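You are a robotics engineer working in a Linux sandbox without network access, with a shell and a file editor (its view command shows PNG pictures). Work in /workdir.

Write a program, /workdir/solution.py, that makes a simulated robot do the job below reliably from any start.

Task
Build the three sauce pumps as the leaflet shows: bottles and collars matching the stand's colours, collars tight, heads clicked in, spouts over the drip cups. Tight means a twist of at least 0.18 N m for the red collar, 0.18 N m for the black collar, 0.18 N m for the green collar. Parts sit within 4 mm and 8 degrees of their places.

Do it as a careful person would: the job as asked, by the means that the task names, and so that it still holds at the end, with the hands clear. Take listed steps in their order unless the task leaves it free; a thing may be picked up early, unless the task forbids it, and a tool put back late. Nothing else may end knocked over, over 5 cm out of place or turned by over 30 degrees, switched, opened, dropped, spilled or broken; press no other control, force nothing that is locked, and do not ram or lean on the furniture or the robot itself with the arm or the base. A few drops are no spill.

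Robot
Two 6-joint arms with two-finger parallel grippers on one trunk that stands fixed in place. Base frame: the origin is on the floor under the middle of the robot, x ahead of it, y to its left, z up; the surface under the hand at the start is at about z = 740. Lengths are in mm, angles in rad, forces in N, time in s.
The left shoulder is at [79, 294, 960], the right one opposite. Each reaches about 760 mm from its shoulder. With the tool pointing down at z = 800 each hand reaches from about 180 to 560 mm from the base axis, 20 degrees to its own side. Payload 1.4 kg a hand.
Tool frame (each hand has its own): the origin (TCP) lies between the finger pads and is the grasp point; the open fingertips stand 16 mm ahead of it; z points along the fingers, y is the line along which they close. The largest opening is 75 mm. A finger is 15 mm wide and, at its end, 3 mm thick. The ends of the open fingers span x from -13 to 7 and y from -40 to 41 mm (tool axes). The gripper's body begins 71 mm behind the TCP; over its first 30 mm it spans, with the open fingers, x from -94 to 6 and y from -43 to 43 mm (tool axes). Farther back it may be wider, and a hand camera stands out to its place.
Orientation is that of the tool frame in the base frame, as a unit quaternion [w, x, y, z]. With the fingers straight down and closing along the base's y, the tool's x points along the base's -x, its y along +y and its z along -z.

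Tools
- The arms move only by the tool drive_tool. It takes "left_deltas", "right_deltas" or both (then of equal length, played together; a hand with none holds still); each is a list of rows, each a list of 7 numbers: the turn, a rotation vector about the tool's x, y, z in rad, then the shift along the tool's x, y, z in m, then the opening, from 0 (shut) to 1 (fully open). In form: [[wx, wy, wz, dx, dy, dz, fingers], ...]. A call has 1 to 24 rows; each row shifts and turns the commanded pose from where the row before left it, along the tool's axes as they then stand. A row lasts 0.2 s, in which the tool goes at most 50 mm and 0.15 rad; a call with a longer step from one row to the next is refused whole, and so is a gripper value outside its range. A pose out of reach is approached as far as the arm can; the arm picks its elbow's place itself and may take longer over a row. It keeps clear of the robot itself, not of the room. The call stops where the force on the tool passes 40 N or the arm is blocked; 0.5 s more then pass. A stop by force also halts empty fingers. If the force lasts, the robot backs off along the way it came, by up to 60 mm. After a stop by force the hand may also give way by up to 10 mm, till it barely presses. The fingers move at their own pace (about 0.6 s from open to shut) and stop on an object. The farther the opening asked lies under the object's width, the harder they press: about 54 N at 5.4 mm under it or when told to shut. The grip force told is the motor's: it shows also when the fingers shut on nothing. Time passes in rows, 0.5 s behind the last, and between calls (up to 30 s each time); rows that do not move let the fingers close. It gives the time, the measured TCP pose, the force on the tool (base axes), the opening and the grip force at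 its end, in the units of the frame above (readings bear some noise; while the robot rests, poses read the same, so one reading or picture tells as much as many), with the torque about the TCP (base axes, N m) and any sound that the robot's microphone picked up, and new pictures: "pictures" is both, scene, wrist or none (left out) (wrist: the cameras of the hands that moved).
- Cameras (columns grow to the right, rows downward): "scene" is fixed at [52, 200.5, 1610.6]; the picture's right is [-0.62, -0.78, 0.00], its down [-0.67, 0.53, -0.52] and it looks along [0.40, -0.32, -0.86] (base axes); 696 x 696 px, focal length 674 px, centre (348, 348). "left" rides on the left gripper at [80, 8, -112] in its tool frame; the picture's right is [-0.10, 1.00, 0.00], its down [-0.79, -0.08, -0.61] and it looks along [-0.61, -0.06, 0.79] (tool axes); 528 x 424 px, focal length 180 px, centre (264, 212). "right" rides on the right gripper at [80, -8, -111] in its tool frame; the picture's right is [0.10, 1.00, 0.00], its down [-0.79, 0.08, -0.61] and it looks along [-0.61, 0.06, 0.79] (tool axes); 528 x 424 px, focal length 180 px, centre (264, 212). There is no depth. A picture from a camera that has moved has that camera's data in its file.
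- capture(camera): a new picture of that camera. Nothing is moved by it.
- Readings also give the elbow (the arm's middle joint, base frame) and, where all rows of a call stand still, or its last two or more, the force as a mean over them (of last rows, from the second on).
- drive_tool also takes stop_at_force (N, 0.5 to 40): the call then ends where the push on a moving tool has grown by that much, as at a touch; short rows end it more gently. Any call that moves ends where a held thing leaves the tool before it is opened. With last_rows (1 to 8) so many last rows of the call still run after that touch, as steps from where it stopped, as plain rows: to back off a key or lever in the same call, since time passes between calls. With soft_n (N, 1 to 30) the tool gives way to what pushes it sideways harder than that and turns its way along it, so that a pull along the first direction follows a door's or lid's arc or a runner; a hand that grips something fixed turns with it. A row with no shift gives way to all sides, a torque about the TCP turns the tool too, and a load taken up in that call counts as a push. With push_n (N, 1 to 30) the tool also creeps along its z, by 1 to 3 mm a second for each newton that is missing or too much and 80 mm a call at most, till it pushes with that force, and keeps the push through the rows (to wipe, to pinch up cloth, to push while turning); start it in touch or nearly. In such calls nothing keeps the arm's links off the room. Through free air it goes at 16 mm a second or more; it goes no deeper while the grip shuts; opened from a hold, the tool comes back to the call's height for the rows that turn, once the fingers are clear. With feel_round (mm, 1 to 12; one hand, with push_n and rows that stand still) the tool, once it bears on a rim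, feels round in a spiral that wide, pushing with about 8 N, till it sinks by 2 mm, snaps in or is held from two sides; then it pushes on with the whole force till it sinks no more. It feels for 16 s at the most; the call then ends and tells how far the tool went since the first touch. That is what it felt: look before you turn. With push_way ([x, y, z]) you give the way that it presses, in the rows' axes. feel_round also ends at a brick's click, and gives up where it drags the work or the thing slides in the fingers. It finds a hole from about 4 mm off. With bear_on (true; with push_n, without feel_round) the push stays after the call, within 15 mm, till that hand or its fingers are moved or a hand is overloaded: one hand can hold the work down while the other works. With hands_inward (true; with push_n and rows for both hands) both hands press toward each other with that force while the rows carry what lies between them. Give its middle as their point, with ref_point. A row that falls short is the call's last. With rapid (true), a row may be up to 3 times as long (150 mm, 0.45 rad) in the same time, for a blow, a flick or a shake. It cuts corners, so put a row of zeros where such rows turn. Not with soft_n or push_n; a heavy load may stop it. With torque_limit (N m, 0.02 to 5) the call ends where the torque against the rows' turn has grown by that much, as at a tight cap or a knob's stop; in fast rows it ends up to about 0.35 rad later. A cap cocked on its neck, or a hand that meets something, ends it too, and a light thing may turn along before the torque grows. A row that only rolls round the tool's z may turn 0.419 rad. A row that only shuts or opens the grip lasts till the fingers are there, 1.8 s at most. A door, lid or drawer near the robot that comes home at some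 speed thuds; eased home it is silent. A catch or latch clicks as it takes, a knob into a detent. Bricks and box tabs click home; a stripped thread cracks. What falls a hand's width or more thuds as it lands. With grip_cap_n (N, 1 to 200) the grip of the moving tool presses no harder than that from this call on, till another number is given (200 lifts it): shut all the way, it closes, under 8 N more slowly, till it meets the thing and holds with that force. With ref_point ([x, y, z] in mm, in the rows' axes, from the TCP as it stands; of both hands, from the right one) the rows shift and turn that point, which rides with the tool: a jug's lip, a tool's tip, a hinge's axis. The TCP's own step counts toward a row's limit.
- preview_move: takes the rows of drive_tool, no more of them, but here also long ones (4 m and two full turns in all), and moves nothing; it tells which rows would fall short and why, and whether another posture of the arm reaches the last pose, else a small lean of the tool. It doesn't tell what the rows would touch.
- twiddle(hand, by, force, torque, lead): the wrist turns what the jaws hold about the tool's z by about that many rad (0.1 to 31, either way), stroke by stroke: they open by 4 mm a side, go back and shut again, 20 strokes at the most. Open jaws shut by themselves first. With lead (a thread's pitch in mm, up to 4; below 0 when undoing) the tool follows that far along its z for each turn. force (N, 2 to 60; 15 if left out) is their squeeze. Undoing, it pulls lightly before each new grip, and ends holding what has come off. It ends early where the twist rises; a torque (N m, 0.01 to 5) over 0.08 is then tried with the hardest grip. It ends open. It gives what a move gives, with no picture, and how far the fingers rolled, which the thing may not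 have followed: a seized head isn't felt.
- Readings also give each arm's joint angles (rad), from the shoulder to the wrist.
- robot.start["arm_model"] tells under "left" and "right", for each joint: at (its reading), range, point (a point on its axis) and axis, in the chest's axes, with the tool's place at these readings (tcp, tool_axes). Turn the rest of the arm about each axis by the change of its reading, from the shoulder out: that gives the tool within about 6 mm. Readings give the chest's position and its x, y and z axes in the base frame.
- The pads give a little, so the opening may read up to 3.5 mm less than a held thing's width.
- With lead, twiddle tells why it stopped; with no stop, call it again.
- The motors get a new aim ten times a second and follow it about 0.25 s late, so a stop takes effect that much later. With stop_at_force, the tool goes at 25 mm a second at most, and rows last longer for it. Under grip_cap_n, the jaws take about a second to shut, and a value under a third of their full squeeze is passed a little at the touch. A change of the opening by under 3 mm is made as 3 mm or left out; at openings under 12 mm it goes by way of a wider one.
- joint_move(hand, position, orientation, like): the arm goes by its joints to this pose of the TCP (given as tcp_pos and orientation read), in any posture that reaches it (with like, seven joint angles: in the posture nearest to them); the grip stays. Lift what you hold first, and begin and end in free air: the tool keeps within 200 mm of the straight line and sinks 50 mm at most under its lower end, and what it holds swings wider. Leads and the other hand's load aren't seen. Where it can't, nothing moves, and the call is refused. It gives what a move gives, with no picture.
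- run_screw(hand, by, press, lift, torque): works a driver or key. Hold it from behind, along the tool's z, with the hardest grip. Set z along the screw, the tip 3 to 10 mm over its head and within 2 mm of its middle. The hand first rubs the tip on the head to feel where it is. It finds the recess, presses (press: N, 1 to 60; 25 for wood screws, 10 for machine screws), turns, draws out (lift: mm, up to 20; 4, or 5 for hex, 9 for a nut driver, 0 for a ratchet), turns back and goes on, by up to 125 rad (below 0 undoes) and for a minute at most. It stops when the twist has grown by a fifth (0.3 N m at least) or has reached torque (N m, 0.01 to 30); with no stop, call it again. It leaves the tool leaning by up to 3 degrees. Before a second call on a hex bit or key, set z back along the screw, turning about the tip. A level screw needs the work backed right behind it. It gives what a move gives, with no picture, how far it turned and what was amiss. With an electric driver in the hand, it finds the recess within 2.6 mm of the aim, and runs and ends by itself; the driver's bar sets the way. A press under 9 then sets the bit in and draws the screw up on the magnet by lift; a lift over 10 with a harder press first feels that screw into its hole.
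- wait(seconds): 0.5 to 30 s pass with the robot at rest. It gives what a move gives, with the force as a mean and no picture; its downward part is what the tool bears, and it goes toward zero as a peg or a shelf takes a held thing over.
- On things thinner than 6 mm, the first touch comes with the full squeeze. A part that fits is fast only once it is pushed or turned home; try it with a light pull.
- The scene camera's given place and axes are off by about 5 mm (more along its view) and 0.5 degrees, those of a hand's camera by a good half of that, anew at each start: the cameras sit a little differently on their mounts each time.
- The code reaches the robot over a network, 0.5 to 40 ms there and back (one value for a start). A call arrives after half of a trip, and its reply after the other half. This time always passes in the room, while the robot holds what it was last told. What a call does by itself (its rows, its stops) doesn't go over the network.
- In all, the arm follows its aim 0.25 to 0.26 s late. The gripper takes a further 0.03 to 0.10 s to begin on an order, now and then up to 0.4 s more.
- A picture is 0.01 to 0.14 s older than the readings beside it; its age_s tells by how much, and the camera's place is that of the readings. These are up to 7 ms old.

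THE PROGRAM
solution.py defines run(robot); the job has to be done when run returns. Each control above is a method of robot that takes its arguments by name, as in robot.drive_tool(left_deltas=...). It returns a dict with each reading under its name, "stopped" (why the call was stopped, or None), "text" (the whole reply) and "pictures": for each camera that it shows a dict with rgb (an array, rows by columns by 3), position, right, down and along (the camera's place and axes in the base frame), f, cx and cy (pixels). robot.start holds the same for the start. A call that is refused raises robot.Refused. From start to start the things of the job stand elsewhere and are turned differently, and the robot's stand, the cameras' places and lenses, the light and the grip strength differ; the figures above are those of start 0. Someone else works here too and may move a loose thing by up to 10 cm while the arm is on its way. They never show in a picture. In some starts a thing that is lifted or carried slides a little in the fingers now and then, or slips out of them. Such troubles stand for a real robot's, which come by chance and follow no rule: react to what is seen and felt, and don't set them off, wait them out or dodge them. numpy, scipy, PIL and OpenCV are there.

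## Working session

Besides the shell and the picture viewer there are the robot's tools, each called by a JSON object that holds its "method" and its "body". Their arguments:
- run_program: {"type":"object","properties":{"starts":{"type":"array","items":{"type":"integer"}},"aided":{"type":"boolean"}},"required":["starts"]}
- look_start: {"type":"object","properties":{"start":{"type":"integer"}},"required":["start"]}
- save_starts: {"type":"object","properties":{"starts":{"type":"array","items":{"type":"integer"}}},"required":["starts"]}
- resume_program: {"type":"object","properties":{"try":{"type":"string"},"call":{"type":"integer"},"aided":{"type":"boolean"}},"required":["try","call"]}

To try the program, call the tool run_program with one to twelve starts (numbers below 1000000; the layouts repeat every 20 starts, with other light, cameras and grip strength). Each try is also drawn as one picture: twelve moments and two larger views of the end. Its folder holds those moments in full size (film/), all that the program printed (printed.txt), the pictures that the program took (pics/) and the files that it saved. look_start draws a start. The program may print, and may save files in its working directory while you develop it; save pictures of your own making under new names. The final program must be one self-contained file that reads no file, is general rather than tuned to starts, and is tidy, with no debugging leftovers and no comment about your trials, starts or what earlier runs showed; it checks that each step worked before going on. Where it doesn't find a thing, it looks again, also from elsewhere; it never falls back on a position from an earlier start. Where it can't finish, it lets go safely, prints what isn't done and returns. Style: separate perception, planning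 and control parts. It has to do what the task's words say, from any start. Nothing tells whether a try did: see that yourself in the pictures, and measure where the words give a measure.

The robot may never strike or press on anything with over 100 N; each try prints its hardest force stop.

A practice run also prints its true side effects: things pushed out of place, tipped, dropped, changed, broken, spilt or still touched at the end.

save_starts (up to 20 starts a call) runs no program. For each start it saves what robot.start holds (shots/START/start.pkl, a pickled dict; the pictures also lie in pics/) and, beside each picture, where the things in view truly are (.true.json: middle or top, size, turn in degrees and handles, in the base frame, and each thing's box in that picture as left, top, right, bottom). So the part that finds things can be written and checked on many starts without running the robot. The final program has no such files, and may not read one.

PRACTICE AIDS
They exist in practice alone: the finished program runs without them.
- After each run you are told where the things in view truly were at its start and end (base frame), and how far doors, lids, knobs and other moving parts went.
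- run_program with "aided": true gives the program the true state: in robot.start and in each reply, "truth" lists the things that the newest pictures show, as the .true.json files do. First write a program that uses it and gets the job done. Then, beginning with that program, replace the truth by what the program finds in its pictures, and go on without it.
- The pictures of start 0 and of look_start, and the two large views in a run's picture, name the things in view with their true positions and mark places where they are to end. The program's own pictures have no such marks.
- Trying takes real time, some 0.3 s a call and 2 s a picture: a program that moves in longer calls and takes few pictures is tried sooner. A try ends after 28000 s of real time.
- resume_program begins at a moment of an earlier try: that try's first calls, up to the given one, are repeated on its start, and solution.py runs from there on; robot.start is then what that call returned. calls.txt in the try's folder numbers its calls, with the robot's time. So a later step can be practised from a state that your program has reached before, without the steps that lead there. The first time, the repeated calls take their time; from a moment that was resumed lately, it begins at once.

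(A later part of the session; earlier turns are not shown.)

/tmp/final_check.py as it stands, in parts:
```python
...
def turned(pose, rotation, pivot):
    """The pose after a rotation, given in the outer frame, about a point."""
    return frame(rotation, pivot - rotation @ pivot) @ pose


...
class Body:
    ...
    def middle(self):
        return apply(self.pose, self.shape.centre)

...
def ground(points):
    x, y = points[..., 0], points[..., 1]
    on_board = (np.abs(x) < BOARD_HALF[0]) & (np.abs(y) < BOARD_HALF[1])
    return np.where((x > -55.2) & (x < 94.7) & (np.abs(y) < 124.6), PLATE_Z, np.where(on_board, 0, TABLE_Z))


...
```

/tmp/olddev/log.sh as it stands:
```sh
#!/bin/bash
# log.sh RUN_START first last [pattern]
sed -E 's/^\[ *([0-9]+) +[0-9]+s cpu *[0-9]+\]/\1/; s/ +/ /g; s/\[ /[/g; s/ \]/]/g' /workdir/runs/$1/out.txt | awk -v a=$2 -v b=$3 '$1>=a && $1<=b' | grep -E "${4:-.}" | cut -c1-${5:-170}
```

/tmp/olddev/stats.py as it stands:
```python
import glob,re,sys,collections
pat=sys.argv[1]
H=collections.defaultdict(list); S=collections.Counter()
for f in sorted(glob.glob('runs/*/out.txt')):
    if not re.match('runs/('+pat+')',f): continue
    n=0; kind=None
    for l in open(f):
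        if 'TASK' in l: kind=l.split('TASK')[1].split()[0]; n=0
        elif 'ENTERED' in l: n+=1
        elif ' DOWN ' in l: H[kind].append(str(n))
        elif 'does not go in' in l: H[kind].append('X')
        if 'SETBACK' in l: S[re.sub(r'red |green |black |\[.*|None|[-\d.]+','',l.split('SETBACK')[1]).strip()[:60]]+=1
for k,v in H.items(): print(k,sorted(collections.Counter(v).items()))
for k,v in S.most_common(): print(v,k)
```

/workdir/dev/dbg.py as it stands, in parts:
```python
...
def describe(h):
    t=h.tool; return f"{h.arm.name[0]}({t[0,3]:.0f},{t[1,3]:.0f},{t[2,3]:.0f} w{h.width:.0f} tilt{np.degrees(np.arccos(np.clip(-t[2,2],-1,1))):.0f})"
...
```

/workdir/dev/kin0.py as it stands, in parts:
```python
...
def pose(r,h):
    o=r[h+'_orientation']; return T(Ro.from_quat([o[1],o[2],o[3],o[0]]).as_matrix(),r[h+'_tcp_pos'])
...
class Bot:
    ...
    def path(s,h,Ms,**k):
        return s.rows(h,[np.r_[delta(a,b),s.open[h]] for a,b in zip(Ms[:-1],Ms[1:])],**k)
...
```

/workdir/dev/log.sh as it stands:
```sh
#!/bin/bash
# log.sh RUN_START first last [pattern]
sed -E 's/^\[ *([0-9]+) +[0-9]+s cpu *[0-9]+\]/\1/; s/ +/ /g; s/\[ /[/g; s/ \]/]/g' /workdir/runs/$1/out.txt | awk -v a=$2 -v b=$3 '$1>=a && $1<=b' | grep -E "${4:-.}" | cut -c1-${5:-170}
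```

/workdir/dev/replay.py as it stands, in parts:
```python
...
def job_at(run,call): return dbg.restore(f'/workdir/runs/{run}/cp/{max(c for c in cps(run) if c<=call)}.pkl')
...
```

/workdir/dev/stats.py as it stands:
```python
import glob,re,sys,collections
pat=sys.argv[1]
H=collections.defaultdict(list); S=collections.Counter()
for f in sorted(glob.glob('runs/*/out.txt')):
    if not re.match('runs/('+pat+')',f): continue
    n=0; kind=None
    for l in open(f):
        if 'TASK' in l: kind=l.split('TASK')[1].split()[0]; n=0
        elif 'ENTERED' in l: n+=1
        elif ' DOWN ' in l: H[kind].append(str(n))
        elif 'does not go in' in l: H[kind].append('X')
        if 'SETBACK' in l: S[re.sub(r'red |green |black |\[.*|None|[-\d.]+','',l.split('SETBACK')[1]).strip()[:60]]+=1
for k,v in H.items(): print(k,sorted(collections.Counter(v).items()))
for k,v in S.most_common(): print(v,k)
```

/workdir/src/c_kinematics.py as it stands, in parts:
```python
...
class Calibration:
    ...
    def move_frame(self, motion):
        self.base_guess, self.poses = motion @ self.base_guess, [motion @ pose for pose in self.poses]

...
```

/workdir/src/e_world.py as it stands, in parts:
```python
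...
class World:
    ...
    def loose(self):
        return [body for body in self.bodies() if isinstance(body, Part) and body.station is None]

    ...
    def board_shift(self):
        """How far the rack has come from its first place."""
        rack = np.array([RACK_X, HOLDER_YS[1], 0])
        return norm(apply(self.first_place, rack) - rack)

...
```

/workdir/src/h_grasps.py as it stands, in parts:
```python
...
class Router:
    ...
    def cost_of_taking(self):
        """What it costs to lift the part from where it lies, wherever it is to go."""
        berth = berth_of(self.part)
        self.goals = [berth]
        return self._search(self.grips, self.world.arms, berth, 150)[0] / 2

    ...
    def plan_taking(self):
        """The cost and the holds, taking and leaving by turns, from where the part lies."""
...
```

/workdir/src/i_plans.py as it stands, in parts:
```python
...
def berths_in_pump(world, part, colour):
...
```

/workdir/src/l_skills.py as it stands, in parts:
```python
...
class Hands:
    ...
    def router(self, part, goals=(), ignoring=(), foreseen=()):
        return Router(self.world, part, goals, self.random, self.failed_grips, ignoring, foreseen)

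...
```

{"method": "run_program", "body": {"starts": [121,125,127,128,129,131,136,137,138,139,120,123], "aided": true}}

```text
start 121: the program ran to its end; ended at 1149 s after 952 calls; force stops 0; side effects: none; picture: runs/046_start121/film.png
truly, at the start (base frame, mm): red bottle middle [535.0, 75.0, 802.0], turned 86.0 degrees; pump tube middle [370.0, -384.0, 762.0], turned -108.0 degrees; spring middle [342.0, -336.0, 768.0], turned 150.0 degrees; drip cup middle [324.0, 85.0, 758.0], turned 168.0 degrees; black bottle middle [600.0, -8.0, 802.0], turned -99.0 degrees; pump tube middle [573.0, -496.0, 762.0], turned -45.0 degrees; spring middle [343.0, -435.0, 768.0], turned 4.0 degrees; drip cup middle [491.0, -67.0, 760.0], turned -12.0 degrees; green bottle middle [624.0, 89.0, 802.0], turned 156.0 degrees; pump tube middle [642.0, -593.0, 762.0], turned -14.0 degrees; spring middle [521.0, -594.0, 768.0], turned -123.0 degrees; drip cup middle [321.0, -39.0, 757.0], turned -165.0 degrees; red collar middle [339.0, -211.0, 758.0], turned 50.0 degrees; pump head middle [421.0, -440.0, 773.0], turned -90.0 degrees; black collar middle [471.0, 8.0, 758.0], turned 105.0 degrees; pump head middle [421.0, -495.0, 773.0], turned -90.0 degrees
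truly, at the end (base frame, mm): red bottle middle [546.0, -159.0, 810.0], turned 90.0 degrees; pump tube middle [547.0, -160.0, 828.0], turned 39.0 degrees; drip cup middle [480.0, -320.0, 768.0], turned -59.0 degrees; black bottle middle [546.0, -240.0, 810.0], turned -90.0 degrees; pump tube middle [546.0, -240.0, 828.0], turned 139.0 degrees; drip cup middle [479.0, -160.0, 768.0], turned -5.0 degrees; green bottle middle [546.0, -320.0, 810.0], turned 90.0 degrees; pump tube middle [547.0, -319.0, 828.0], turned 3.0 degrees; drip cup middle [480.0, -240.0, 768.0], turned -6.0 degrees; red collar middle [546.0, -159.0, 858.0], turned -16.0 degrees; pump head middle [517.0, -320.0, 897.0], turned -89.0 degrees; black collar middle [546.0, -240.0, 858.0], turned -116.0 degrees; pump head middle [517.0, -240.0, 897.0], turned -89.0 degrees; green collar middle [546.0, -320.0, 858.0], turned -137.0 degrees; pump head middle [518.0, -159.0, 897.0], turned -91.0 degrees; red t-shirt middle [493.0, 252.0, 784.0], its own corners (two of the hem, then the upper outer ends) [[501.0, 158.0, 743.0], [474.0, 262.0, 742.0], [621.0, 171.0, 752.0], [433.0, 183.0, 741.0]], the middle of its top edge [525.0, 362.0, 745.0], 12% lying open
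All three pumps are built.

start 125: the program ran to its end; ended at 1587 s after 1240 calls; force stops 0; side effects: none; picture: runs/046_start125/film.png
truly, at the start (base frame, mm): red bottle middle [443.0, 9.0, 802.0], turned -75.0 degrees; pump tube middle [574.0, -320.0, 762.0], turned 28.0 degrees; spring middle [363.0, -357.0, 768.0], turned -47.0 degrees; drip cup middle [255.0, -173.0, 750.0], turned -115.0 degrees; black bottle middle [576.0, -58.0, 802.0], turned 159.0 degrees; pump tube middle [475.0, -465.0, 761.0], turned -29.0 degrees; spring middle [578.0, -270.0, 768.0], turned 110.0 degrees; drip cup middle [308.0, 79.0, 760.0], turned 65.0 degrees; green bottle middle [569.0, 91.0, 802.0], turned 21.0 degrees; pump tube middle [478.0, -540.0, 762.0], turned 99.0 degrees; spring middle [427.0, -584.0, 768.0], turned 82.0 degrees; drip cup middle [303.0, 2.0, 760.0], turned -2.0 degrees; red collar middle [424.0, -64.0, 758.0], turned -17.0 degrees; pump head middle [366.0, -423.0, 760.0], turned 32.0 degrees; black collar middle [331.0, -152.0, 758.0], turned 35.0 degrees; pump head middle [297.0, -514.0, 755.0], turned -133.0 degrees
truly, at the end (base frame, mm): red bottle middle [495.0, -159.0, 810.0], turned -90.0 degrees; pump tube middle [496.0, -160.0, 828.0], turned 31.0 degrees; spring middle [497.0, -160.0, 882.0], turned -81.0 degrees; drip cup middle [429.0, -320.0, 768.0], turned -75.0 degrees; black bottle middle [495.0, -240.0, 810.0], turned 90.0 degrees; pump tube middle [495.0, -320.0, 828.0], turned 83.0 degrees; spring middle [496.0, -240.0, 882.0], turned 171.0 degrees; drip cup middle [429.0, -160.0, 768.0], turned 67.0 degrees; green bottle middle [495.0, -320.0, 810.0], turned 0.0 degrees; pump tube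 middle [495.0, -240.0, 828.0], turned 81.0 degrees; spring middle [495.0, -321.0, 882.0], turned 84.0 degrees; drip cup middle [429.0, -240.0, 768.0], turned -161.0 degrees; red collar middle [495.0, -159.0, 858.0], turned 141.0 degrees; pump head middle [467.0, -160.0, 897.0], turned -90.0 degrees; black collar middle [495.0, -240.0, 858.0], turned 38.0 degrees; pump head middle [466.0, -239.0, 897.0], turned -92.0 degrees
All three pumps are built.

start 127: the program ran to its end; ended at 1493 s after 1228 calls; force stops 0; side effects: none; picture: runs/046_start127/film.png
truly, at the start (base frame, mm): red bottle middle [481.0, -21.0, 802.0], turned -9.0 degrees; pump tube middle [549.0, -350.0, 815.0], turned 98.0 degrees; spring middle [611.0, -392.0, 758.0], turned 75.0 degrees; drip cup middle [333.0, -77.0, 760.0], turned -93.0 degrees; black bottle middle [565.0, 35.0, 802.0], turned 127.0 degrees; pump tube middle [276.0, -357.0, 755.0], turned 103.0 degrees; spring middle [558.0, -302.0, 768.0], turned 61.0 degrees; drip cup middle [263.0, -66.0, 755.0], turned 66.0 degrees; green bottle middle [508.0, 146.0, 802.0], turned -78.0 degrees; pump tube middle [517.0, -467.0, 762.0], turned 32.0 degrees; spring middle [362.0, -589.0, 758.0], turned 109.0 degrees; drip cup middle [376.0, 57.0, 760.0], turned 114.0 degrees; red collar middle [293.0, 15.0, 758.0], turned 42.0 degrees; pump head middle [326.0, -278.0, 760.0], turned -179.0 degrees; black collar middle [293.0, -165.0, 758.0], turned -112.0 degrees; pump head middle [375.0, -386.0, 760.0], turned -29.0 degrees
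truly, at the end (base frame, mm): red bottle middle [497.0, -111.0, 810.0], turned -90.0 degrees; pump tube middle [497.0, -112.0, 828.0], turned -11.0 degrees; spring middle [498.0, -272.0, 882.0], turned 33.0 degrees; drip cup middle [430.0, -192.0, 768.0], turned -112.0 degrees; black bottle middle [497.0, -192.0, 810.0], turned 90.0 degrees; pump tube middle [498.0, -272.0, 828.0], turned -76.0 degrees; spring middle [498.0, -192.0, 882.0], turned 64.0 degrees; drip cup middle [430.0, -272.0, 768.0], turned -82.0 degrees; green bottle middle [497.0, -273.0, 810.0], turned -90.0 degrees; pump tube middle [497.0, -192.0, 828.0], turned 172.0 degrees; spring middle [498.0, -112.0, 882.0], turned -177.0 degrees; drip cup middle [430.0, -112.0, 768.0], turned 108.0 degrees; red collar middle [497.0, -111.0, 858.0], turned -106.0 degrees; pump head middle [468.0, -272.0, 897.0], turned -90.0 degrees; black collar middle [497.0, -192.0, 858.0], turned 106.0 degrees; pump head middle [468.0, -191.0, 897.0], turned -91.0 degrees
All three pumps are built.

start 128: the program ran to its end; ended at 1409 s after 1137 calls; force stops 0; side effects: none; picture: runs/046_start128/film.png
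truly, at the start (base frame, mm): red bottle middle [498.0, 57.0, 802.0], turned -103.0 degrees; pump tube middle [654.0, -408.0, 755.0], turned 27.0 degrees; spring middle [668.0, -314.0, 753.0], turned 139.0 degrees; drip cup middle [365.0, -180.0, 760.0], turned -90.0 degrees; black bottle middle [601.0, -18.0, 802.0], turned 72.0 degrees; pump tube middle [664.0, -247.0, 752.0], turned -25.0 degrees; spring middle [405.0, -364.0, 768.0], turned 25.0 degrees; drip cup middle [390.0, -91.0, 760.0], turned -19.0 degrees; green bottle middle [683.0, 76.0, 792.0], turned 1.0 degrees; pump tube middle [615.0, -550.0, 816.0], turned -90.0 degrees; spring middle [551.0, -649.0, 758.0], turned 138.0 degrees; drip cup middle [325.0, -10.0, 758.0], turned -87.0 degrees; red collar middle [349.0, 55.0, 758.0], turned -10.0 degrees; pump head middle [384.0, -413.0, 760.0], turned -23.0 degrees; black collar middle [464.0, -73.0, 758.0], turned 18.0 degrees; pump head middle [392.0, -274.0, 760.0], turned 84.0 degrees
truly, at the end (base frame, mm): red bottle middle [546.0, -160.0, 810.0], turned 180.0 degrees; pump tube middle [547.0, -240.0, 828.0], turned 16.0 degrees; spring middle [545.0, -319.0, 882.0], turned -151.0 degrees; drip cup middle [479.0, -240.0, 768.0], turned -20.0 degrees; black bottle middle [546.0, -239.0, 810.0], turned 0.0 degrees; pump tube middle [545.0, -319.0, 828.0], turned 159.0 degrees; spring middle [547.0, -159.0, 882.0], turned -124.0 degrees; drip cup middle [479.0, -160.0, 768.0], turned -169.0 degrees; green bottle middle [545.0, -319.0, 810.0], turned 0.0 degrees; pump tube middle [546.0, -160.0, 828.0], turned -88.0 degrees; spring middle [547.0, -239.0, 882.0], turned -165.0 degrees; drip cup middle [479.0, -320.0, 768.0], turned 163.0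 degrees; red collar middle [546.0, -160.0, 858.0], turned -92.0 degrees; pump head middle [517.0, -159.0, 897.0], turned -92.0 degrees; black collar middle [546.0, -239.0, 858.0], turned 169.0 degrees; pump head middle [518.0, -238.0, 897.0], turned -92.0 degrees
All three pumps are built.

start 129: the program ran to its end; ended at 2053 s after 1620 calls; force stops 0; side effects: none; picture: runs/046_start129/film.png
truly, at the start (base frame, mm): red bottle middle [309.0, 218.0, 802.0], turned -170.0 degrees; pump tube middle [607.0, -148.0, 755.0], turned 167.0 degrees; spring middle [494.0, -359.0, 768.0], turned -141.0 degrees; drip cup middle [581.0, -3.0, 760.0], turned -76.0 degrees; black bottle middle [468.0, 224.0, 802.0], turned -26.0 degrees; pump tube middle [513.0, -260.0, 765.0], turned 15.0 degrees; spring middle [289.0, -380.0, 768.0], turned 172.0 degrees; drip cup middle [519.0, 102.0, 760.0], turned -113.0 degrees; green bottle middle [554.0, 252.0, 802.0], turned 13.0 degrees; pump tube middle [601.0, -375.0, 755.0], turned 45.0 degrees; spring middle [493.0, -475.0, 758.0], turned -55.0 degrees; drip cup middle [323.0, -53.0, 760.0], turned -131.0 degrees; red collar middle [446.0, 120.0, 758.0], turned -152.0 degrees; pump head middle [341.0, -349.0, 760.0], turned 64.0 degrees; black collar middle [312.0, 137.0, 758.0], turned -36.0 degrees; pump head middle [312.0, -170.0, 759.0], turned -177.0 degrees
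truly, at the end (base frame, mm): red bottle middle [495.0, -10.0, 810.0], turned 180.0 degrees; pump tube middle [496.0, -89.0, 828.0], turned -90.0 degrees; spring middle [497.0, -89.0, 882.0], turned -126.0 degrees; drip cup middle [430.0, -90.0, 768.0], turned 154.0 degrees; black bottle middle [496.0, -89.0, 810.0], turned -90.0 degrees; pump tube middle [495.0, -11.0, 828.0], turned 65.0 degrees; spring middle [496.0, -11.0, 882.0], turned 179.0 degrees; drip cup middle [429.0, -10.0, 768.0], turned -132.0 degrees; green bottle middle [496.0, -169.0, 810.0], turned 0.0 degrees; pump tube middle [497.0, -169.0, 828.0], turned 86.0 degrees; spring middle [497.0, -169.0, 882.0], turned -22.0 degrees; drip cup middle [429.0, -170.0, 768.0], turned -93.0 degrees; red collar middle [495.0, -10.0, 858.0], turned -50.0 degrees; pump head middle [466.0, -11.0, 897.0], turned -90.0 degrees; black collar middle [496.0, -89.0, 858.0], turned 115.0 degrees; pump head middle [467.0, -89.0, 897.0], turned -91.0 degrees
All three pumps are built.

start 131: the program ran to its end; ended at 1383 s after 1064 calls; force stops 0; side effects: none; picture: runs/046_start131/film.png
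truly, at the start (base frame, mm): red bottle middle [460.0, 236.0, 802.0], turned -48.0 degrees; pump tube middle [578.0, -103.0, 761.0], turned 123.0 degrees; spring middle [468.0, -335.0, 768.0], turned -134.0 degrees; drip cup middle [283.0, 4.0, 760.0], turned 136.0 degrees; black bottle middle [559.0, 122.0, 802.0], turned 95.0 degrees; pump tube middle [512.0, -267.0, 762.0], turned 60.0 degrees; spring middle [591.0, -183.0, 768.0], turned -176.0 degrees; drip cup middle [288.0, 215.0, 760.0], turned -121.0 degrees; green bottle middle [641.0, 192.0, 792.0], turned -73.0 degrees; pump tube middle [599.0, -402.0, 755.0], turned 78.0 degrees; spring middle [322.0, -440.0, 768.0], turned 94.0 degrees; drip cup middle [345.0, 108.0, 760.0], turned 152.0 degrees; red collar middle [444.0, 151.0, 758.0], turned -147.0 degrees; pump head middle [292.0, -148.0, 758.0], turned 157.0 degrees; black collar middle [587.0, -38.0, 758.0], turned 116.0 degrees; pump head middle [315.0, -342.0, 759.0], turned -170.0 degrees
truly, at the end (base frame, mm): red bottle middle [495.0, -11.0, 810.0], turned -90.0 degrees; pump tube middle [495.0, -10.0, 828.0], turned 46.0 degrees; spring middle [497.0, -89.0, 882.0], turned -116.0 degrees; drip cup middle [429.0, -170.0, 768.0], turned -37.0 degrees; black bottle middle [496.0, -89.0, 810.0], turned 90.0 degrees; pump tube middle [497.0, -89.0, 828.0], turned 63.0 degrees; spring middle [495.0, -170.0, 882.0], turned 124.0 degrees; drip cup middle [429.0, -90.0, 768.0], turned 137.0 degrees; green bottle middle [496.0, -169.0, 810.0], turned -90.0 degrees; pump tube middle [496.0, -170.0, 828.0], turned -13.0 degrees; spring middle [496.0, -11.0, 882.0], turned 4.0 degrees; drip cup middle [429.0, -10.0, 768.0], turned -51.0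 degrees; red collar middle [495.0, -11.0, 858.0], turned 14.0 degrees; pump head middle [468.0, -87.0, 897.0], turned -94.0 degrees; black collar middle [496.0, -89.0, 858.0], turned -19.0 degrees; pump head middle [466.0, -10.0, 897.0], turned -91.0 degrees
All three pumps are built.

start 136: the program ran to its end; ended at 1506 s after 1334 calls; force stops 0; side effects: none; picture: runs/046_start136/film.png
truly, at the start (base frame, mm): red bottle middle [479.0, 8.0, 802.0], turned -131.0 degrees; pump tube middle [531.0, -444.0, 761.0], turned -103.0 degrees; spring middle [595.0, -294.0, 768.0], turned -139.0 degrees; drip cup middle [315.0, -130.0, 760.0], turned -90.0 degrees; black bottle middle [642.0, 92.0, 792.0], turned 15.0 degrees; pump tube middle [280.0, -444.0, 758.0], turned 22.0 degrees; spring middle [595.0, -262.0, 768.0], turned -104.0 degrees; drip cup middle [315.0, -52.0, 760.0], turned -90.0 degrees; green bottle middle [537.0, 136.0, 802.0], turned -7.0 degrees; pump tube middle [565.0, -500.0, 816.0], turned -90.0 degrees; spring middle [495.0, -575.0, 758.0], turned -131.0 degrees; drip cup middle [307.0, 102.0, 760.0], turned 35.0 degrees; red collar middle [380.0, -10.0, 758.0], turned -90.0 degrees; pump head middle [371.0, -390.0, 773.0], turned -90.0 degrees; black collar middle [252.0, -67.0, 748.0], turned -164.0 degrees; pump head middle [282.0, -246.0, 750.0], turned -112.0 degrees
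truly, at the end (base frame, mm): red bottle middle [496.0, -110.0, 810.0], turned 179.0 degrees; pump tube middle [494.0, -269.0, 828.0], turned 126.0 degrees; spring middle [496.0, -190.0, 882.0], turned 78.0 degrees; drip cup middle [429.0, -190.0, 768.0], turned -21.0 degrees; black bottle middle [496.0, -190.0, 810.0], turned 1.0 degrees; pump tube middle [496.0, -110.0, 828.0], turned 53.0 degrees; spring middle [495.0, -270.0, 882.0], turned 138.0 degrees; drip cup middle [429.0, -110.0, 768.0], turned -111.0 degrees; green bottle middle [495.0, -270.0, 810.0], turned -90.0 degrees; pump tube middle [496.0, -190.0, 828.0], turned -4.0 degrees; spring middle [497.0, -110.0, 882.0], turned 148.0 degrees; drip cup middle [429.0, -270.0, 768.0], turned -63.0 degrees; red collar middle [496.0, -110.0, 858.0], turned 78.0 degrees; pump head middle [467.0, -109.0, 897.0], turned -91.0 degrees; black collar middle [496.0, -190.0, 858.0], turned -78.0 degrees; pump head middle [465.0, -268.0, 897.0], turned -92.0 degrees
All three pumps are built.

start 137: the program ran to its end; ended at 2038 s after 1401 calls; force stops 0; side effects: none; picture: runs/046_start137/film.png
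truly, at the start (base frame, mm): red bottle middle [566.0, 72.0, 802.0], turned -176.0 degrees; pump tube middle [419.0, -365.0, 762.0], turned -91.0 degrees; spring middle [596.0, -402.0, 768.0], turned -120.0 degrees; drip cup middle [259.0, -77.0, 754.0], turned 32.0 degrees; black bottle middle [588.0, -58.0, 802.0], turned -100.0 degrees; pump tube middle [593.0, -164.0, 762.0], turned 145.0 degrees; spring middle [510.0, -333.0, 768.0], turned 83.0 degrees; drip cup middle [294.0, 40.0, 760.0], turned -78.0 degrees; green bottle middle [442.0, 197.0, 802.0], turned 110.0 degrees; pump tube middle [605.0, -484.0, 800.0], turned 32.0 degrees; spring middle [402.0, -531.0, 758.0], turned 85.0 degrees; drip cup middle [303.0, 117.0, 760.0], turned -141.0 degrees; red collar middle [380.0, 40.0, 758.0], turned -90.0 degrees; pump head middle [329.0, -169.0, 760.0], turned 162.0 degrees; black collar middle [380.0, 113.0, 758.0], turned -90.0 degrees; pump head middle [334.0, -290.0, 760.0], turned 140.0 degrees
truly, at the end (base frame, mm): red bottle middle [497.0, -65.0, 810.0], turned 179.0 degrees; pump tube middle [498.0, -65.0, 828.0], turned 92.0 degrees; spring middle [497.0, -225.0, 882.0], turned 163.0 degrees; drip cup middle [430.0, -224.0, 768.0], turned 163.0 degrees; black bottle middle [497.0, -144.0, 810.0], turned -91.0 degrees; pump tube middle [497.0, -145.0, 828.0], turned 89.0 degrees; drip cup middle [431.0, -144.0, 768.0], turned 84.0 degrees; green bottle middle [496.0, -224.0, 810.0], turned 90.0 degrees; pump tube middle [496.0, -225.0, 828.0], turned 5.0 degrees; spring middle [498.0, -144.0, 882.0], turned 161.0 degrees; drip cup middle [431.0, -64.0, 768.0], turned 35.0 degrees; red collar middle [497.0, -65.0, 858.0], turned -173.0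 degrees; pump head middle [467.0, -224.0, 897.0], turned -92.0 degrees; black collar middle [497.0, -144.0, 858.0], turned -140.0 degrees; pump head middle [468.0, -143.0, 897.0], turned -93.0 degrees; green collar middle [496.0, -224.0, 858.0], turned -107.0 degrees
All three pumps are built.

start 138: the program ran to its end; ended at 1615 s after 1276 calls; force stops 0; side effects: none; picture: runs/046_start138/film.png
truly, at the start (base frame, mm): red bottle middle [631.0, -50.0, 802.0], turned -98.0 degrees; pump tube middle [585.0, -350.0, 761.0], turned -16.0 degrees; spring middle [668.0, -208.0, 752.0], turned -76.0 degrees; drip cup middle [378.0, -178.0, 760.0], turned 75.0 degrees; black bottle middle [537.0, 131.0, 802.0], turned 93.0 degrees; pump tube middle [636.0, -303.0, 760.0], turned 135.0 degrees; spring middle [636.0, -260.0, 768.0], turned 161.0 degrees; drip cup middle [497.0, 49.0, 760.0], turned 31.0 degrees; green bottle middle [649.0, 100.0, 802.0], turned -83.0 degrees; pump tube middle [615.0, -500.0, 816.0], turned -90.0 degrees; spring middle [528.0, -581.0, 758.0], turned 153.0 degrees; drip cup middle [316.0, 59.0, 756.0], turned -57.0 degrees; red collar middle [345.0, 153.0, 758.0], turned 96.0 degrees; pump head middle [549.0, -471.0, 760.0], turned -173.0 degrees; black collar middle [338.0, -25.0, 758.0], turned -52.0 degrees; pump head middle [345.0, -470.0, 754.0], turned 87.0 degrees
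truly, at the end (base frame, mm): red bottle middle [546.0, -109.0, 810.0], turned -90.0 degrees; pump tube middle [545.0, -269.0, 828.0], turned 144.0 degrees; spring middle [547.0, -191.0, 882.0], turned -90.0 degrees; drip cup middle [480.0, -110.0, 768.0], turned -93.0 degrees; black bottle middle [546.0, -190.0, 810.0], turned 90.0 degrees; pump tube middle [546.0, -109.0, 828.0], turned 63.0 degrees; drip cup middle [479.0, -190.0, 768.0], turned -58.0 degrees; green bottle middle [546.0, -270.0, 810.0], turned -179.0 degrees; pump tube middle [546.0, -190.0, 828.0], turned -55.0 degrees; spring middle [546.0, -109.0, 882.0], turned 64.0 degrees; drip cup middle [479.0, -270.0, 768.0], turned 76.0 degrees; red collar middle [546.0, -109.0, 858.0], turned 91.0 degrees; pump head middle [516.0, -269.0, 897.0], turned -92.0 degrees; black collar middle [546.0, -190.0, 858.0], turned 51.0 degrees; pump head middle [517.0, -108.0, 897.0], turned -92.0 degrees; green collar middle [546.0, -270.0, 858.0], turned 68.0 degrees
All three pumps are built.

start 139: the program ran to its end; ended at 1103 s after 939 calls; force stops 0; side effects: none; picture: runs/046_start139/film.png
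truly, at the start (base frame, mm): red bottle middle [517.0, -35.0, 802.0], turned 123.0 degrees; pump tube middle [387.0, -393.0, 762.0], turned 108.0 degrees; spring middle [576.0, -454.0, 768.0], turned 81.0 degrees; drip cup middle [365.0, -180.0, 760.0], turned -90.0 degrees; black bottle middle [537.0, 106.0, 802.0], turned 4.0 degrees; pump tube middle [499.0, -511.0, 765.0], turned 58.0 degrees; spring middle [395.0, -237.0, 768.0], turned -19.0 degrees; drip cup middle [365.0, -102.0, 760.0], turned -90.0 degrees; green bottle middle [687.0, 23.0, 796.0], turned -75.0 degrees; pump tube middle [615.0, -550.0, 816.0], turned -90.0 degrees; spring middle [578.0, -565.0, 768.0], turned 91.0 degrees; drip cup middle [303.0, -26.0, 750.0], turned -121.0 degrees; red collar middle [616.0, -66.0, 758.0], turned -155.0 degrees; pump head middle [347.0, -286.0, 754.0], turned 88.0 degrees; black collar middle [364.0, 104.0, 758.0], turned -15.0 degrees; pump head middle [428.0, -461.0, 760.0], turned 15.0 degrees
truly, at the end (base frame, mm): red bottle middle [546.0, -160.0, 810.0], turned 91.0 degrees; pump tube middle [546.0, -160.0, 828.0], turned 48.0 degrees; spring middle [546.0, -240.0, 882.0], turned -30.0 degrees; drip cup middle [480.0, -160.0, 768.0], turned 28.0 degrees; black bottle middle [546.0, -240.0, 810.0], turned 0.0 degrees; pump tube middle [547.0, -321.0, 828.0], turned 169.0 degrees; spring middle [546.0, -159.0, 882.0], turned 157.0 degrees; drip cup middle [479.0, -240.0, 768.0], turned -66.0 degrees; green bottle middle [546.0, -320.0, 810.0], turned -180.0 degrees; pump tube middle [546.0, -241.0, 828.0], turned -42.0 degrees; spring middle [547.0, -321.0, 882.0], turned 42.0 degrees; drip cup middle [479.0, -320.0, 768.0], turned 92.0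 degrees; red collar middle [546.0, -160.0, 858.0], turned -38.0 degrees; pump head middle [516.0, -240.0, 897.0], turned -92.0 degrees; black collar middle [546.0, -240.0, 858.0], turned -105.0 degrees; pump head middle [516.0, -159.0, 897.0], turned -92.0 degrees
All three pumps are built.

start 120: the program ran to its end; ended at 1397 s after 1147 calls; force stops 0; side effects: none; picture: runs/046_start120/film.png
truly, at the start (base frame, mm): red bottle middle [504.0, 114.0, 802.0], turned 72.0 degrees; pump tube middle [582.0, -368.0, 765.0], turned 13.0 degrees; drip cup middle [320.0, -197.0, 756.0], turned 167.0 degrees; black bottle middle [608.0, 36.0, 802.0], turned 72.0 degrees; pump tube middle [410.0, -356.0, 762.0], turned -51.0 degrees; spring middle [672.0, -324.0, 747.0], turned -90.0 degrees; drip cup middle [469.0, 10.0, 760.0], turned 178.0 degrees; green bottle middle [610.0, 115.0, 802.0], turned -90.0 degrees; pump tube middle [615.0, -500.0, 816.0], turned -90.0 degrees; spring middle [471.0, -542.0, 768.0], turned -133.0 degrees; drip cup middle [365.0, 26.0, 760.0], turned -90.0 degrees; red collar middle [359.0, 131.0, 758.0], turned -92.0 degrees; pump head middle [377.0, -428.0, 760.0], turned -178.0 degrees; black collar middle [301.0, -17.0, 748.0], turned 26.0 degrees; pump head middle [383.0, -271.0, 760.0], turned 85.0 degrees; green collar middle [430.0, 136.0, 758.0], turned -90.0 degrees
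truly, at the end (base frame, mm): red bottle middle [548.0, -113.0, 810.0], turned -1.0 degrees; pump tube middle [547.0, -274.0, 828.0], turned 141.0 degrees; drip cup middle [480.0, -193.0, 768.0], turned 133.0 degrees; black bottle middle [547.0, -193.0, 810.0], turned -1.0 degrees; pump tube middle [549.0, -114.0, 828.0], turned 69.0 degrees; spring middle [547.0, -274.0, 882.0], turned 178.0 degrees; drip cup middle [481.0, -113.0, 768.0], turned 15.0 degrees; green bottle middle [546.0, -274.0, 810.0], turned 180.0 degrees; pump tube middle [547.0, -194.0, 828.0], turned -58.0 degrees; spring middle [549.0, -113.0, 882.0], turned 69.0 degrees; drip cup middle [480.0, -273.0, 768.0], turned -94.0 degrees; red collar middle [548.0, -113.0, 858.0], turned 50.0 degrees; pump head middle [517.0, -274.0, 897.0], turned -90.0 degrees; black collar middle [547.0, -193.0, 858.0], turned -95.0 degrees; pump head middle [518.0, -193.0, 897.0], turned -92.0 degrees; green collar middle [546.0, -274.0, 858.0], turned 166.0 degrees
All three pumps are built.

start 123: the program ran to its end; ended at 1754 s after 1317 calls; force stops 0; side effects: none; picture: runs/046_start123/film.png
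truly, at the start (base frame, mm): red bottle middle [625.0, 155.0, 802.0], turned 170.0 degrees; pump tube middle [446.0, -323.0, 762.0], turned -45.0 degrees; spring middle [460.0, -86.0, 768.0], turned 123.0 degrees; drip cup middle [358.0, -3.0, 750.0], turned 156.0 degrees; black bottle middle [742.0, 306.0, 792.0], turned 162.0 degrees; pump tube middle [726.0, -140.0, 751.0], turned -167.0 degrees; spring middle [718.0, -286.0, 758.0], turned 101.0 degrees; drip cup middle [397.0, 79.0, 760.0], turned -151.0 degrees; green bottle middle [476.0, 309.0, 802.0], turned -175.0 degrees; pump tube middle [700.0, -349.0, 758.0], turned -147.0 degrees; spring middle [415.0, -408.0, 758.0], turned -30.0 degrees; drip cup middle [539.0, 123.0, 760.0], turned -171.0 degrees; red collar middle [366.0, 175.0, 754.0], turned 61.0 degrees; pump head middle [397.0, -146.0, 757.0], turned -124.0 degrees; black collar middle [581.0, 237.0, 758.0], turned 144.0 degrees; pump head middle [467.0, -241.0, 760.0], turned -121.0 degrees
truly, at the end (base frame, mm): red bottle middle [599.0, 37.0, 810.0], turned 180.0 degrees; pump tube middle [599.0, 37.0, 828.0], turned 76.0 degrees; spring middle [600.0, 37.0, 882.0], turned 14.0 degrees; drip cup middle [532.0, -122.0, 768.0], turned 68.0 degrees; black bottle middle [600.0, -42.0, 810.0], turned 179.0 degrees; pump tube middle [600.0, -42.0, 828.0], turned -91.0 degrees; spring middle [718.0, -286.0, 758.0], turned 101.0 degrees; drip cup middle [533.0, -42.0, 768.0], turned -17.0 degrees; green bottle middle [598.0, -123.0, 810.0], turned 178.0 degrees; pump tube middle [598.0, -123.0, 828.0], turned 124.0 degrees; spring middle [601.0, -42.0, 882.0], turned -55.0 degrees; drip cup middle [533.0, 38.0, 768.0], turned -178.0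 degrees; red collar middle [599.0, 37.0, 858.0], turned -88.0 degrees; pump head middle [571.0, -41.0, 897.0], turned -91.0 degrees; black collar middle [600.0, -42.0, 858.0], turned -102.0 degrees; pump head middle [570.0, 37.0, 897.0], turned -91.0 degrees
Not done: the spring of the green pump.
Not done: the head of the green pump.
```

```bash
cd /workdir; python dev/stats.py 046; dev/log.sh 046_start123 0 2000 'SURVEY|FAINT|SETBACK|found (spring|tube)|SEARCHED|towed|PLAN take (spring|tube)|TASK spring|struck|dead' 170
```

```text
drip [('1', 41)]
bottle [('1', 36), ('X', 2)]
tube [('1', 36), ('6', 1)]
collar [('1', 29), ('2', 7)]
spring [('1', 31), ('2', 3), ('4', 1), ('X', 6)]
head [('1', 29), ('2', 2), ('3', 1), ('4', 2), ('5', 1), ('X', 3)]
7 no spring can be taken
6 the spring does not go in
5 the drip cup does not sit right
4 the head is not clicked in with its spout over the cup
4 the drip cup is not where it was
4 no tube is to be seen
3 the tube is not where it was
3 the head does not go in
2 the way to the spring is blocked
2 the spring does not sit right
2 the bottle does not go in
1 the fingers have missed the tube
1 the tube does not sit right
1 the spring is not where it was
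1 out of reach
1 the collar is not where it was
1 the bottle is not where it was
1 the head has left the hand
59 found tube [-93.75 -282.91 11.76] up 0.13 [22.97 7.71] | true-est [-0.25 -0.09 0.24] tilt 82 (est 83) yaw -45.0 age 0
59 found tube [160.27 -308.6 8.69] up 0.21 [13.53 5.8] | true-est [-0.27 -0.4 -0.69] tilt 78 (est 78) yaw -147.0 age 0
59 found tube [186.69 -100.08 1.68] up 0.13 [11.91 5.96] | true-est [-0.69 0.08 -0.68] tilt 83 (est 83) yaw -167.0 age 0
59 found spring [-79.81 -45.92 18.] up 1.0 [23.84 7.36] | true-est [-0.19 -0.08 -0.] tilt 0 (est 0) yaw 123.0 age 0
59 found spring [-124.49 -368.09 7.97] up -1.0 [23.12 7.13] | true-est [-0.51 0.09 0.03] tilt 0 (est 180) yaw -30.0 age 0
59 found spring [178.53 -245.84 7.92] up -1.0 [17.4 6.04] | true-est [-0.53 -0.16 0.08] tilt 0 (est 180) yaw 101.0 age 0
59 SURVEY leaflet [212.53 23.6 -9.79] missing
59 FAINT tube tube
80 found tube [160.04 -308.78 8.86] up 0.21 [14.45 6.04] | true-est [-0.04 -0.22 -0.86] tilt 78 (est 78) yaw -147.0 age 0
80 found tube [186.89 -100.71 1.34] up 0.13 [12.31 5.78] | true-est [-0.89 0.71 -0.34] tilt 83 (est 83) yaw -167.0 age 0
80 SURVEY missing
209 towed [-0. 0. 6.11 41.48 5.96 -0.]
209 PLAN take tube [238.04 -74.27 1.34] 4.72 r(240,-123,16 w21 tilt48) r(1,-243,30 w21 tilt3)
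219 SETBACK the fingers have missed the tube [242.85 -120.47 16.75]
235 found tube [233.47 -67.05 1.37] up 0.13 [11.59 5.69] | true-est [-50.47 -24.95 -0.37] tilt 83 (est 83) yaw -166.0 age 0
235 SEARCHED [242.85 -120.47 16.75] missing
235 PLAN take tube [233.47 -67.05 1.37] 5.99 r(237,-116,16 w21 tilt48) r(-84,-99,30 w21 tilt3)
458 SETBACK the black bottle does not go in None
516 PLAN take tube [-93.75 -282.91 11.76] 2.58 r(-132,-321,25 w21 tilt34) r(50,76,133 w21 tilt50)
521 PLAN take tube [-90.11 -286.18 11.92] 2.28 r(-127,-325,25 w21 tilt38) r(50,76,133 w21 tilt50)
549 PLAN take tube [-2.88 -260.54 11.99] 1.49 r(0,-314,25 w21 tilt33) r(50,-1,133 w21 tilt50)
602 towed [-0. 0. 9.34 60.48 16.6 -0.]
602 PLAN take tube [268.5 -262.11 8.86] 9.25 r(249,-243,21 w21 tilt41) r(57,-86,131 w21 tilt40)
606 SETBACK the tube is not where it was [268.5 -262.11 8.86]
621 found tube [161.36 -308.32 8.71] up 0.23 [15.94 5.58] | true-est [-75.36 -17.68 -0.71] tilt 77 (est 77) yaw -152.0 age 31
621 SEARCHED [268.5 -262.11 8.86] missing
621 PLAN take tube [161.36 -308.32 8.71] 2.64 r(127,-262,25 w21 tilt61) r(51,-77,138 w21 tilt40)
992 TASK spring red place
992 PLAN take spring [-79.81 -45.92 18.] 3.37 l(-87,-49,40 w14 tilt50) l(55,88,155 w14 tilt50)
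1027 TASK spring black place
1027 PLAN take spring [-2.62 -366.81 7.97] 3.11 r(-4,-373,31 w14 tilt30) r(51,-4,162 w14 tilt30)
1065 TASK spring green place
1065 SETBACK no spring can be taken [276.28 -197.08 8.]
1079 SEARCHED [276.28 -197.08 8.] missing
1079 TASK spring green place
1079 SETBACK no spring can be taken [276.17 -197.06 7.73]
1093 found spring [276.22 -197.03 7.77] up 1.0 [23.42 7.65] | true-est [-98.22 -48.97 0.23] tilt 0 (est 0) yaw 101.0 age 0
1093 SEARCHED [276.17 -197.06 7.73] missing
1093 TASK spring green place
1093 SETBACK no spring can be taken [276.22 -197.03 7.77]
1109 SEARCHED [276.22 -197.03 7.77] missing
1109 TASK spring green place
1109 SETBACK no spring can be taken [276.45 -197.24 7.8]
1123 found spring [276.09 -197.15 8.02] up -1.0 [22.99 7.38] | true-est [-98.09 -48.85 -0.02] tilt 0 (est 180) yaw 101.0 age 0
1123 SEARCHED [276.45 -197.24 7.8] missing
1123 TASK spring green place
1123 SETBACK no spring can be taken [276.09 -197.15 8.02]
1137 SEARCHED [276.09 -197.15 8.02] missing
1137 TASK spring green place
1137 SETBACK no spring can be taken [276.19 -197.22 7.82]
1151 found spring [276.57 -197.29 7.84] up 1.0 [22.24 6.79] | true-est [-98.57 -48.71 0.16] tilt 0 (est 0) yaw 101.0 age 0
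1151 SEARCHED [276.19 -197.22 7.82] missing
1151 TASK spring green place
1151 SETBACK no spring can be taken [276.57 -197.29 7.84]
1164 SEARCHED [276.57 -197.29 7.84] missing
1309 towed [-0. 0. 0.41 -3.61 2.05 -0.]
```

```bash
cd /workdir && cat src/i_plans.py | sed -n '/^def plan_towing/,$p'; cat > /tmp/t4.py <<'E'
import sys; sys.path[:0]=['/workdir/dev']
from replay import *
import h_grasps; h_grasps.P=print
np.set_printoptions(precision=2,suppress=True,linewidth=200)
job=job_at('046_start123',1065); W=job.world
for a in W.arms: a.clarity=.65
sp=[p for p in W.loose() if p.kind is SPRING][0]
print(W.first_place, W.board_shift(), sp.middle, [ (str(p.kind),p.middle.round()) for p in W.loose()], W.obstacles[0].pose[:3,3], W.arms[1].root)
def move(back):
    W.first_place=back@W.first_place
    for b in W.obstacles+[p for p in W.loose() if ground(p.middle)<0]: b.pose=back@b.pose
    for a in W.arms: a.model.move_frame(back)
for k in range(6):
    t=time.time() if 0 else 0
    r=job.hands.router(sp,berths_in_pump(W,sp,'green')); c,h=r.plan_taking()
    print(k*15,round(W.board_shift()),sp.middle,'cost',c,[dbg.describe(x) for x in h], job.hands.router(sp).cost_of_taking())
    move(turned(np.eye(4),rot(15/650*EZ),np.array([0,390,0.])))
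E
python /tmp/t4.py; dev/log.sh 045_start83 950 1060 'SETBACK|found|towed|PLAN|TASK|dead' 170
```

```text
def plan_towing(world, way):
    """A hold on a free peg or socket, by which the board can be slid along a way; None without any."""
    bodies, options = world.bodies(), []
    pins = [(np.array([x, y, z]), width) for x, z, width in ((SOCKET_X, 17, 18.4), (PEG_X, 10, 8.6)) for y in HOLDER_YS]
    for arm, (pin, width) in itertools.product(world.arms, pins):
        if clearances(pin[None], world.loose(), 20)[0] > 15:
            azimuths, tilts = np.mgrid[-180:180:15, 0:21:10].reshape(2, -1) * DEG
            tools = tool_pose(pin, azimuths, tilts) @ shift((-PAD_X, 0, -10))
            costs = sum(posture_cost(arm, shift(offset) @ tools)[0] for offset in (0 * EZ, 50 * EZ, way))
            costs += sum(crowding(hand_clearances(shift(rise * EZ) @ tools, width + 12, bodies, ridges_of(bodies)))
                         for rise in (0, 20, 50))
            costs += tilts + 2 * np.abs(np.cross(tools[:, :3, 1], unit(way))[:, 2]) + 8 / width + abs(pin[1] + 255) / 200
            tool = tools[costs.argmin()]
            options.append((costs.min(), Hold(arm, None, tool, None, width, pin, tool[:3, 1], 50 * EZ, None, width + 12)))
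    cost, hold = min(options, key=lambda option: option[0], default=(NO_WAY, None))
    return hold if cost < NO_WAY else None


def plan_stroke(world, part, centre, width, wanted):
    """The grip at the centre that turns a part best by the wanted angle about the vertical; None without any."""
    step, opening, options = 5 * DEG, width + 2 * FINGER_ROOM, []
    bodies = world.bodies([part])
    ridges = ridges_of(bodies)
    for arm, tilt, depth in itertools.product(world.arms, np.arange(0, 71, 10) * DEG, (6, 10)):
        azimuths = heading(centre - arm.root) + np.copysign(step, wanted) * np.arange(-26, 27)
        grips = tool_pose(np.zeros(3), azimuths, tilt) @ shift((-PAD_X, 0, -depth))
        tools = shift(centre) @ grips
        cost, q = posture_cost(arm, tools)
        usable = np.flatnonzero(cost < NO_WAY)
        if not len(usable):
            continue
        room = hand_clearances(tools[usable], opening, bodies, ridges)
        cost[usable] += crowding(room - 1) + crowding(link_clearances(arm, q[usable], bodies, 15) - 6)
        for first in np.flatnonzero(cost < NO_WAY):
            worst = np.maximum.accumulate(cost[first:first + 1 + int(min(abs(wanted), 2.6) / step + 0.99)])
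            angles = np.minimum(step * np.arange(len(worst)), abs(wanted))
            total = worst + 0.5 * np.maximum((abs(wanted) + 0.01) / (angles + 0.01), 1 + 2 * (angles < abs(wanted)))
            options.append((total.min() + 0.5 * tilt + 6 * max(tilt - 45 * DEG, 0) + 0.03 * depth, arm, grips[first], angles[total.argmin()]))
    for cost, arm, grip, angle in sorted(options, key=lambda option: option[0]):
        if cost >= NO_WAY:
            break
        for way in 50 * unit([EZ - grip[:3, 2], EZ, -grip[:3, 2]]):
            tools = shift(centre + np.linspace(0, 1, 7)[:, None] * way) @ grip
            shut = part.distance(hand_points(tools[:1], width + 2)[0], 3).min()
            room = hand_clearances(tools, opening, bodies + [part], ridges_of(bodies + [part])).min()
            if shut > 0 and room > 1.6 and posture_cost(arm, tools)[0].max() < NO_WAY:
                return Stroke(arm, grip, way, opening, np.copysign(angle, wanted))
    return None
[[ 0.99 -0.16  0.   60.48]
 [ 0.16  0.99  0.   16.6 ]
 [-0.   -0.    1.   -0.  ]
 [ 0.    0.    0.    1.  ]] 107.99269974463905 [ 276.28 -197.08    8.  ] [('head', array([ -73., -201.,   10.])), ('head', array([-123., -158.,   10.])), ('head', array([  87., -377.,   -0.])), ('spring', array([ 276., -197.,    8.]))] [266.36  74.38  -9.79] [-380.98 -315.87  208.27]
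0 108 [ 276.28 -197.08    8.  ] cost 1000.0 [] 500.0
15 123 [ 289.76 -190.55    8.  ] cost 7.759934731363475 ['r(285,-194,22 w14 tilt50)', 'r(50,-79,159 w14 tilt50)'] 4.5828942629038085
30 138 [ 303.08 -183.71    8.  ] cost 5.664843956099917 ['r(298,-186,22 w14 tilt50)', 'r(50,-79,159 w14 tilt50)'] 2.4878034876402504
45 153 [ 316.23 -176.56    8.  ] cost 4.688835223081404 ['r(310,-178,22 w14 tilt50)', 'r(51,-76,159 w14 tilt50)'] 1.4737385618088732
60 168 [ 329.22 -169.11    8.  ] cost 4.243663274057086 ['r(321,-172,28 w14 tilt50)', 'r(47,-81,160 w14 tilt50)'] 1.4240395614233954
75 182 [ 342.04 -161.37    8.  ] cost 4.235626249456441 ['r(334,-164,28 w14 tilt50)', 'r(47,-81,160 w14 tilt50)'] 1.4333074261553638
962 TASK spring green place
988 towed [-0. 0. 9.85 64.82 19.87 0.]
988 PLAN take spring [282.05 -192.2 7.84] 1000.0
988 SETBACK no way for the spring None
988 TASK spring green place
988 SETBACK no spring can be taken [282.05 -192.2 7.84]
1003 found spring [281.95 -191.85 7.87] up -1.0 [23.28 7.28] | true-est [-103.95 -54.15 0.13] tilt 0 (est 180) yaw 101.0 age 0
1003 TASK spring green place
1003 PLAN take spring [281.95 -191.85 7.87] 1000.0
1003 SETBACK no way for the spring None
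1003 TASK spring green place
1003 PLAN take spring [281.95 -191.85 7.87] 12.79 r(275,-198,27 w14 tilt53)
1018 PLAN leave spring [281.65 -190.36 25.6] 3.03 r(47,-81,155 w14 tilt53)
```

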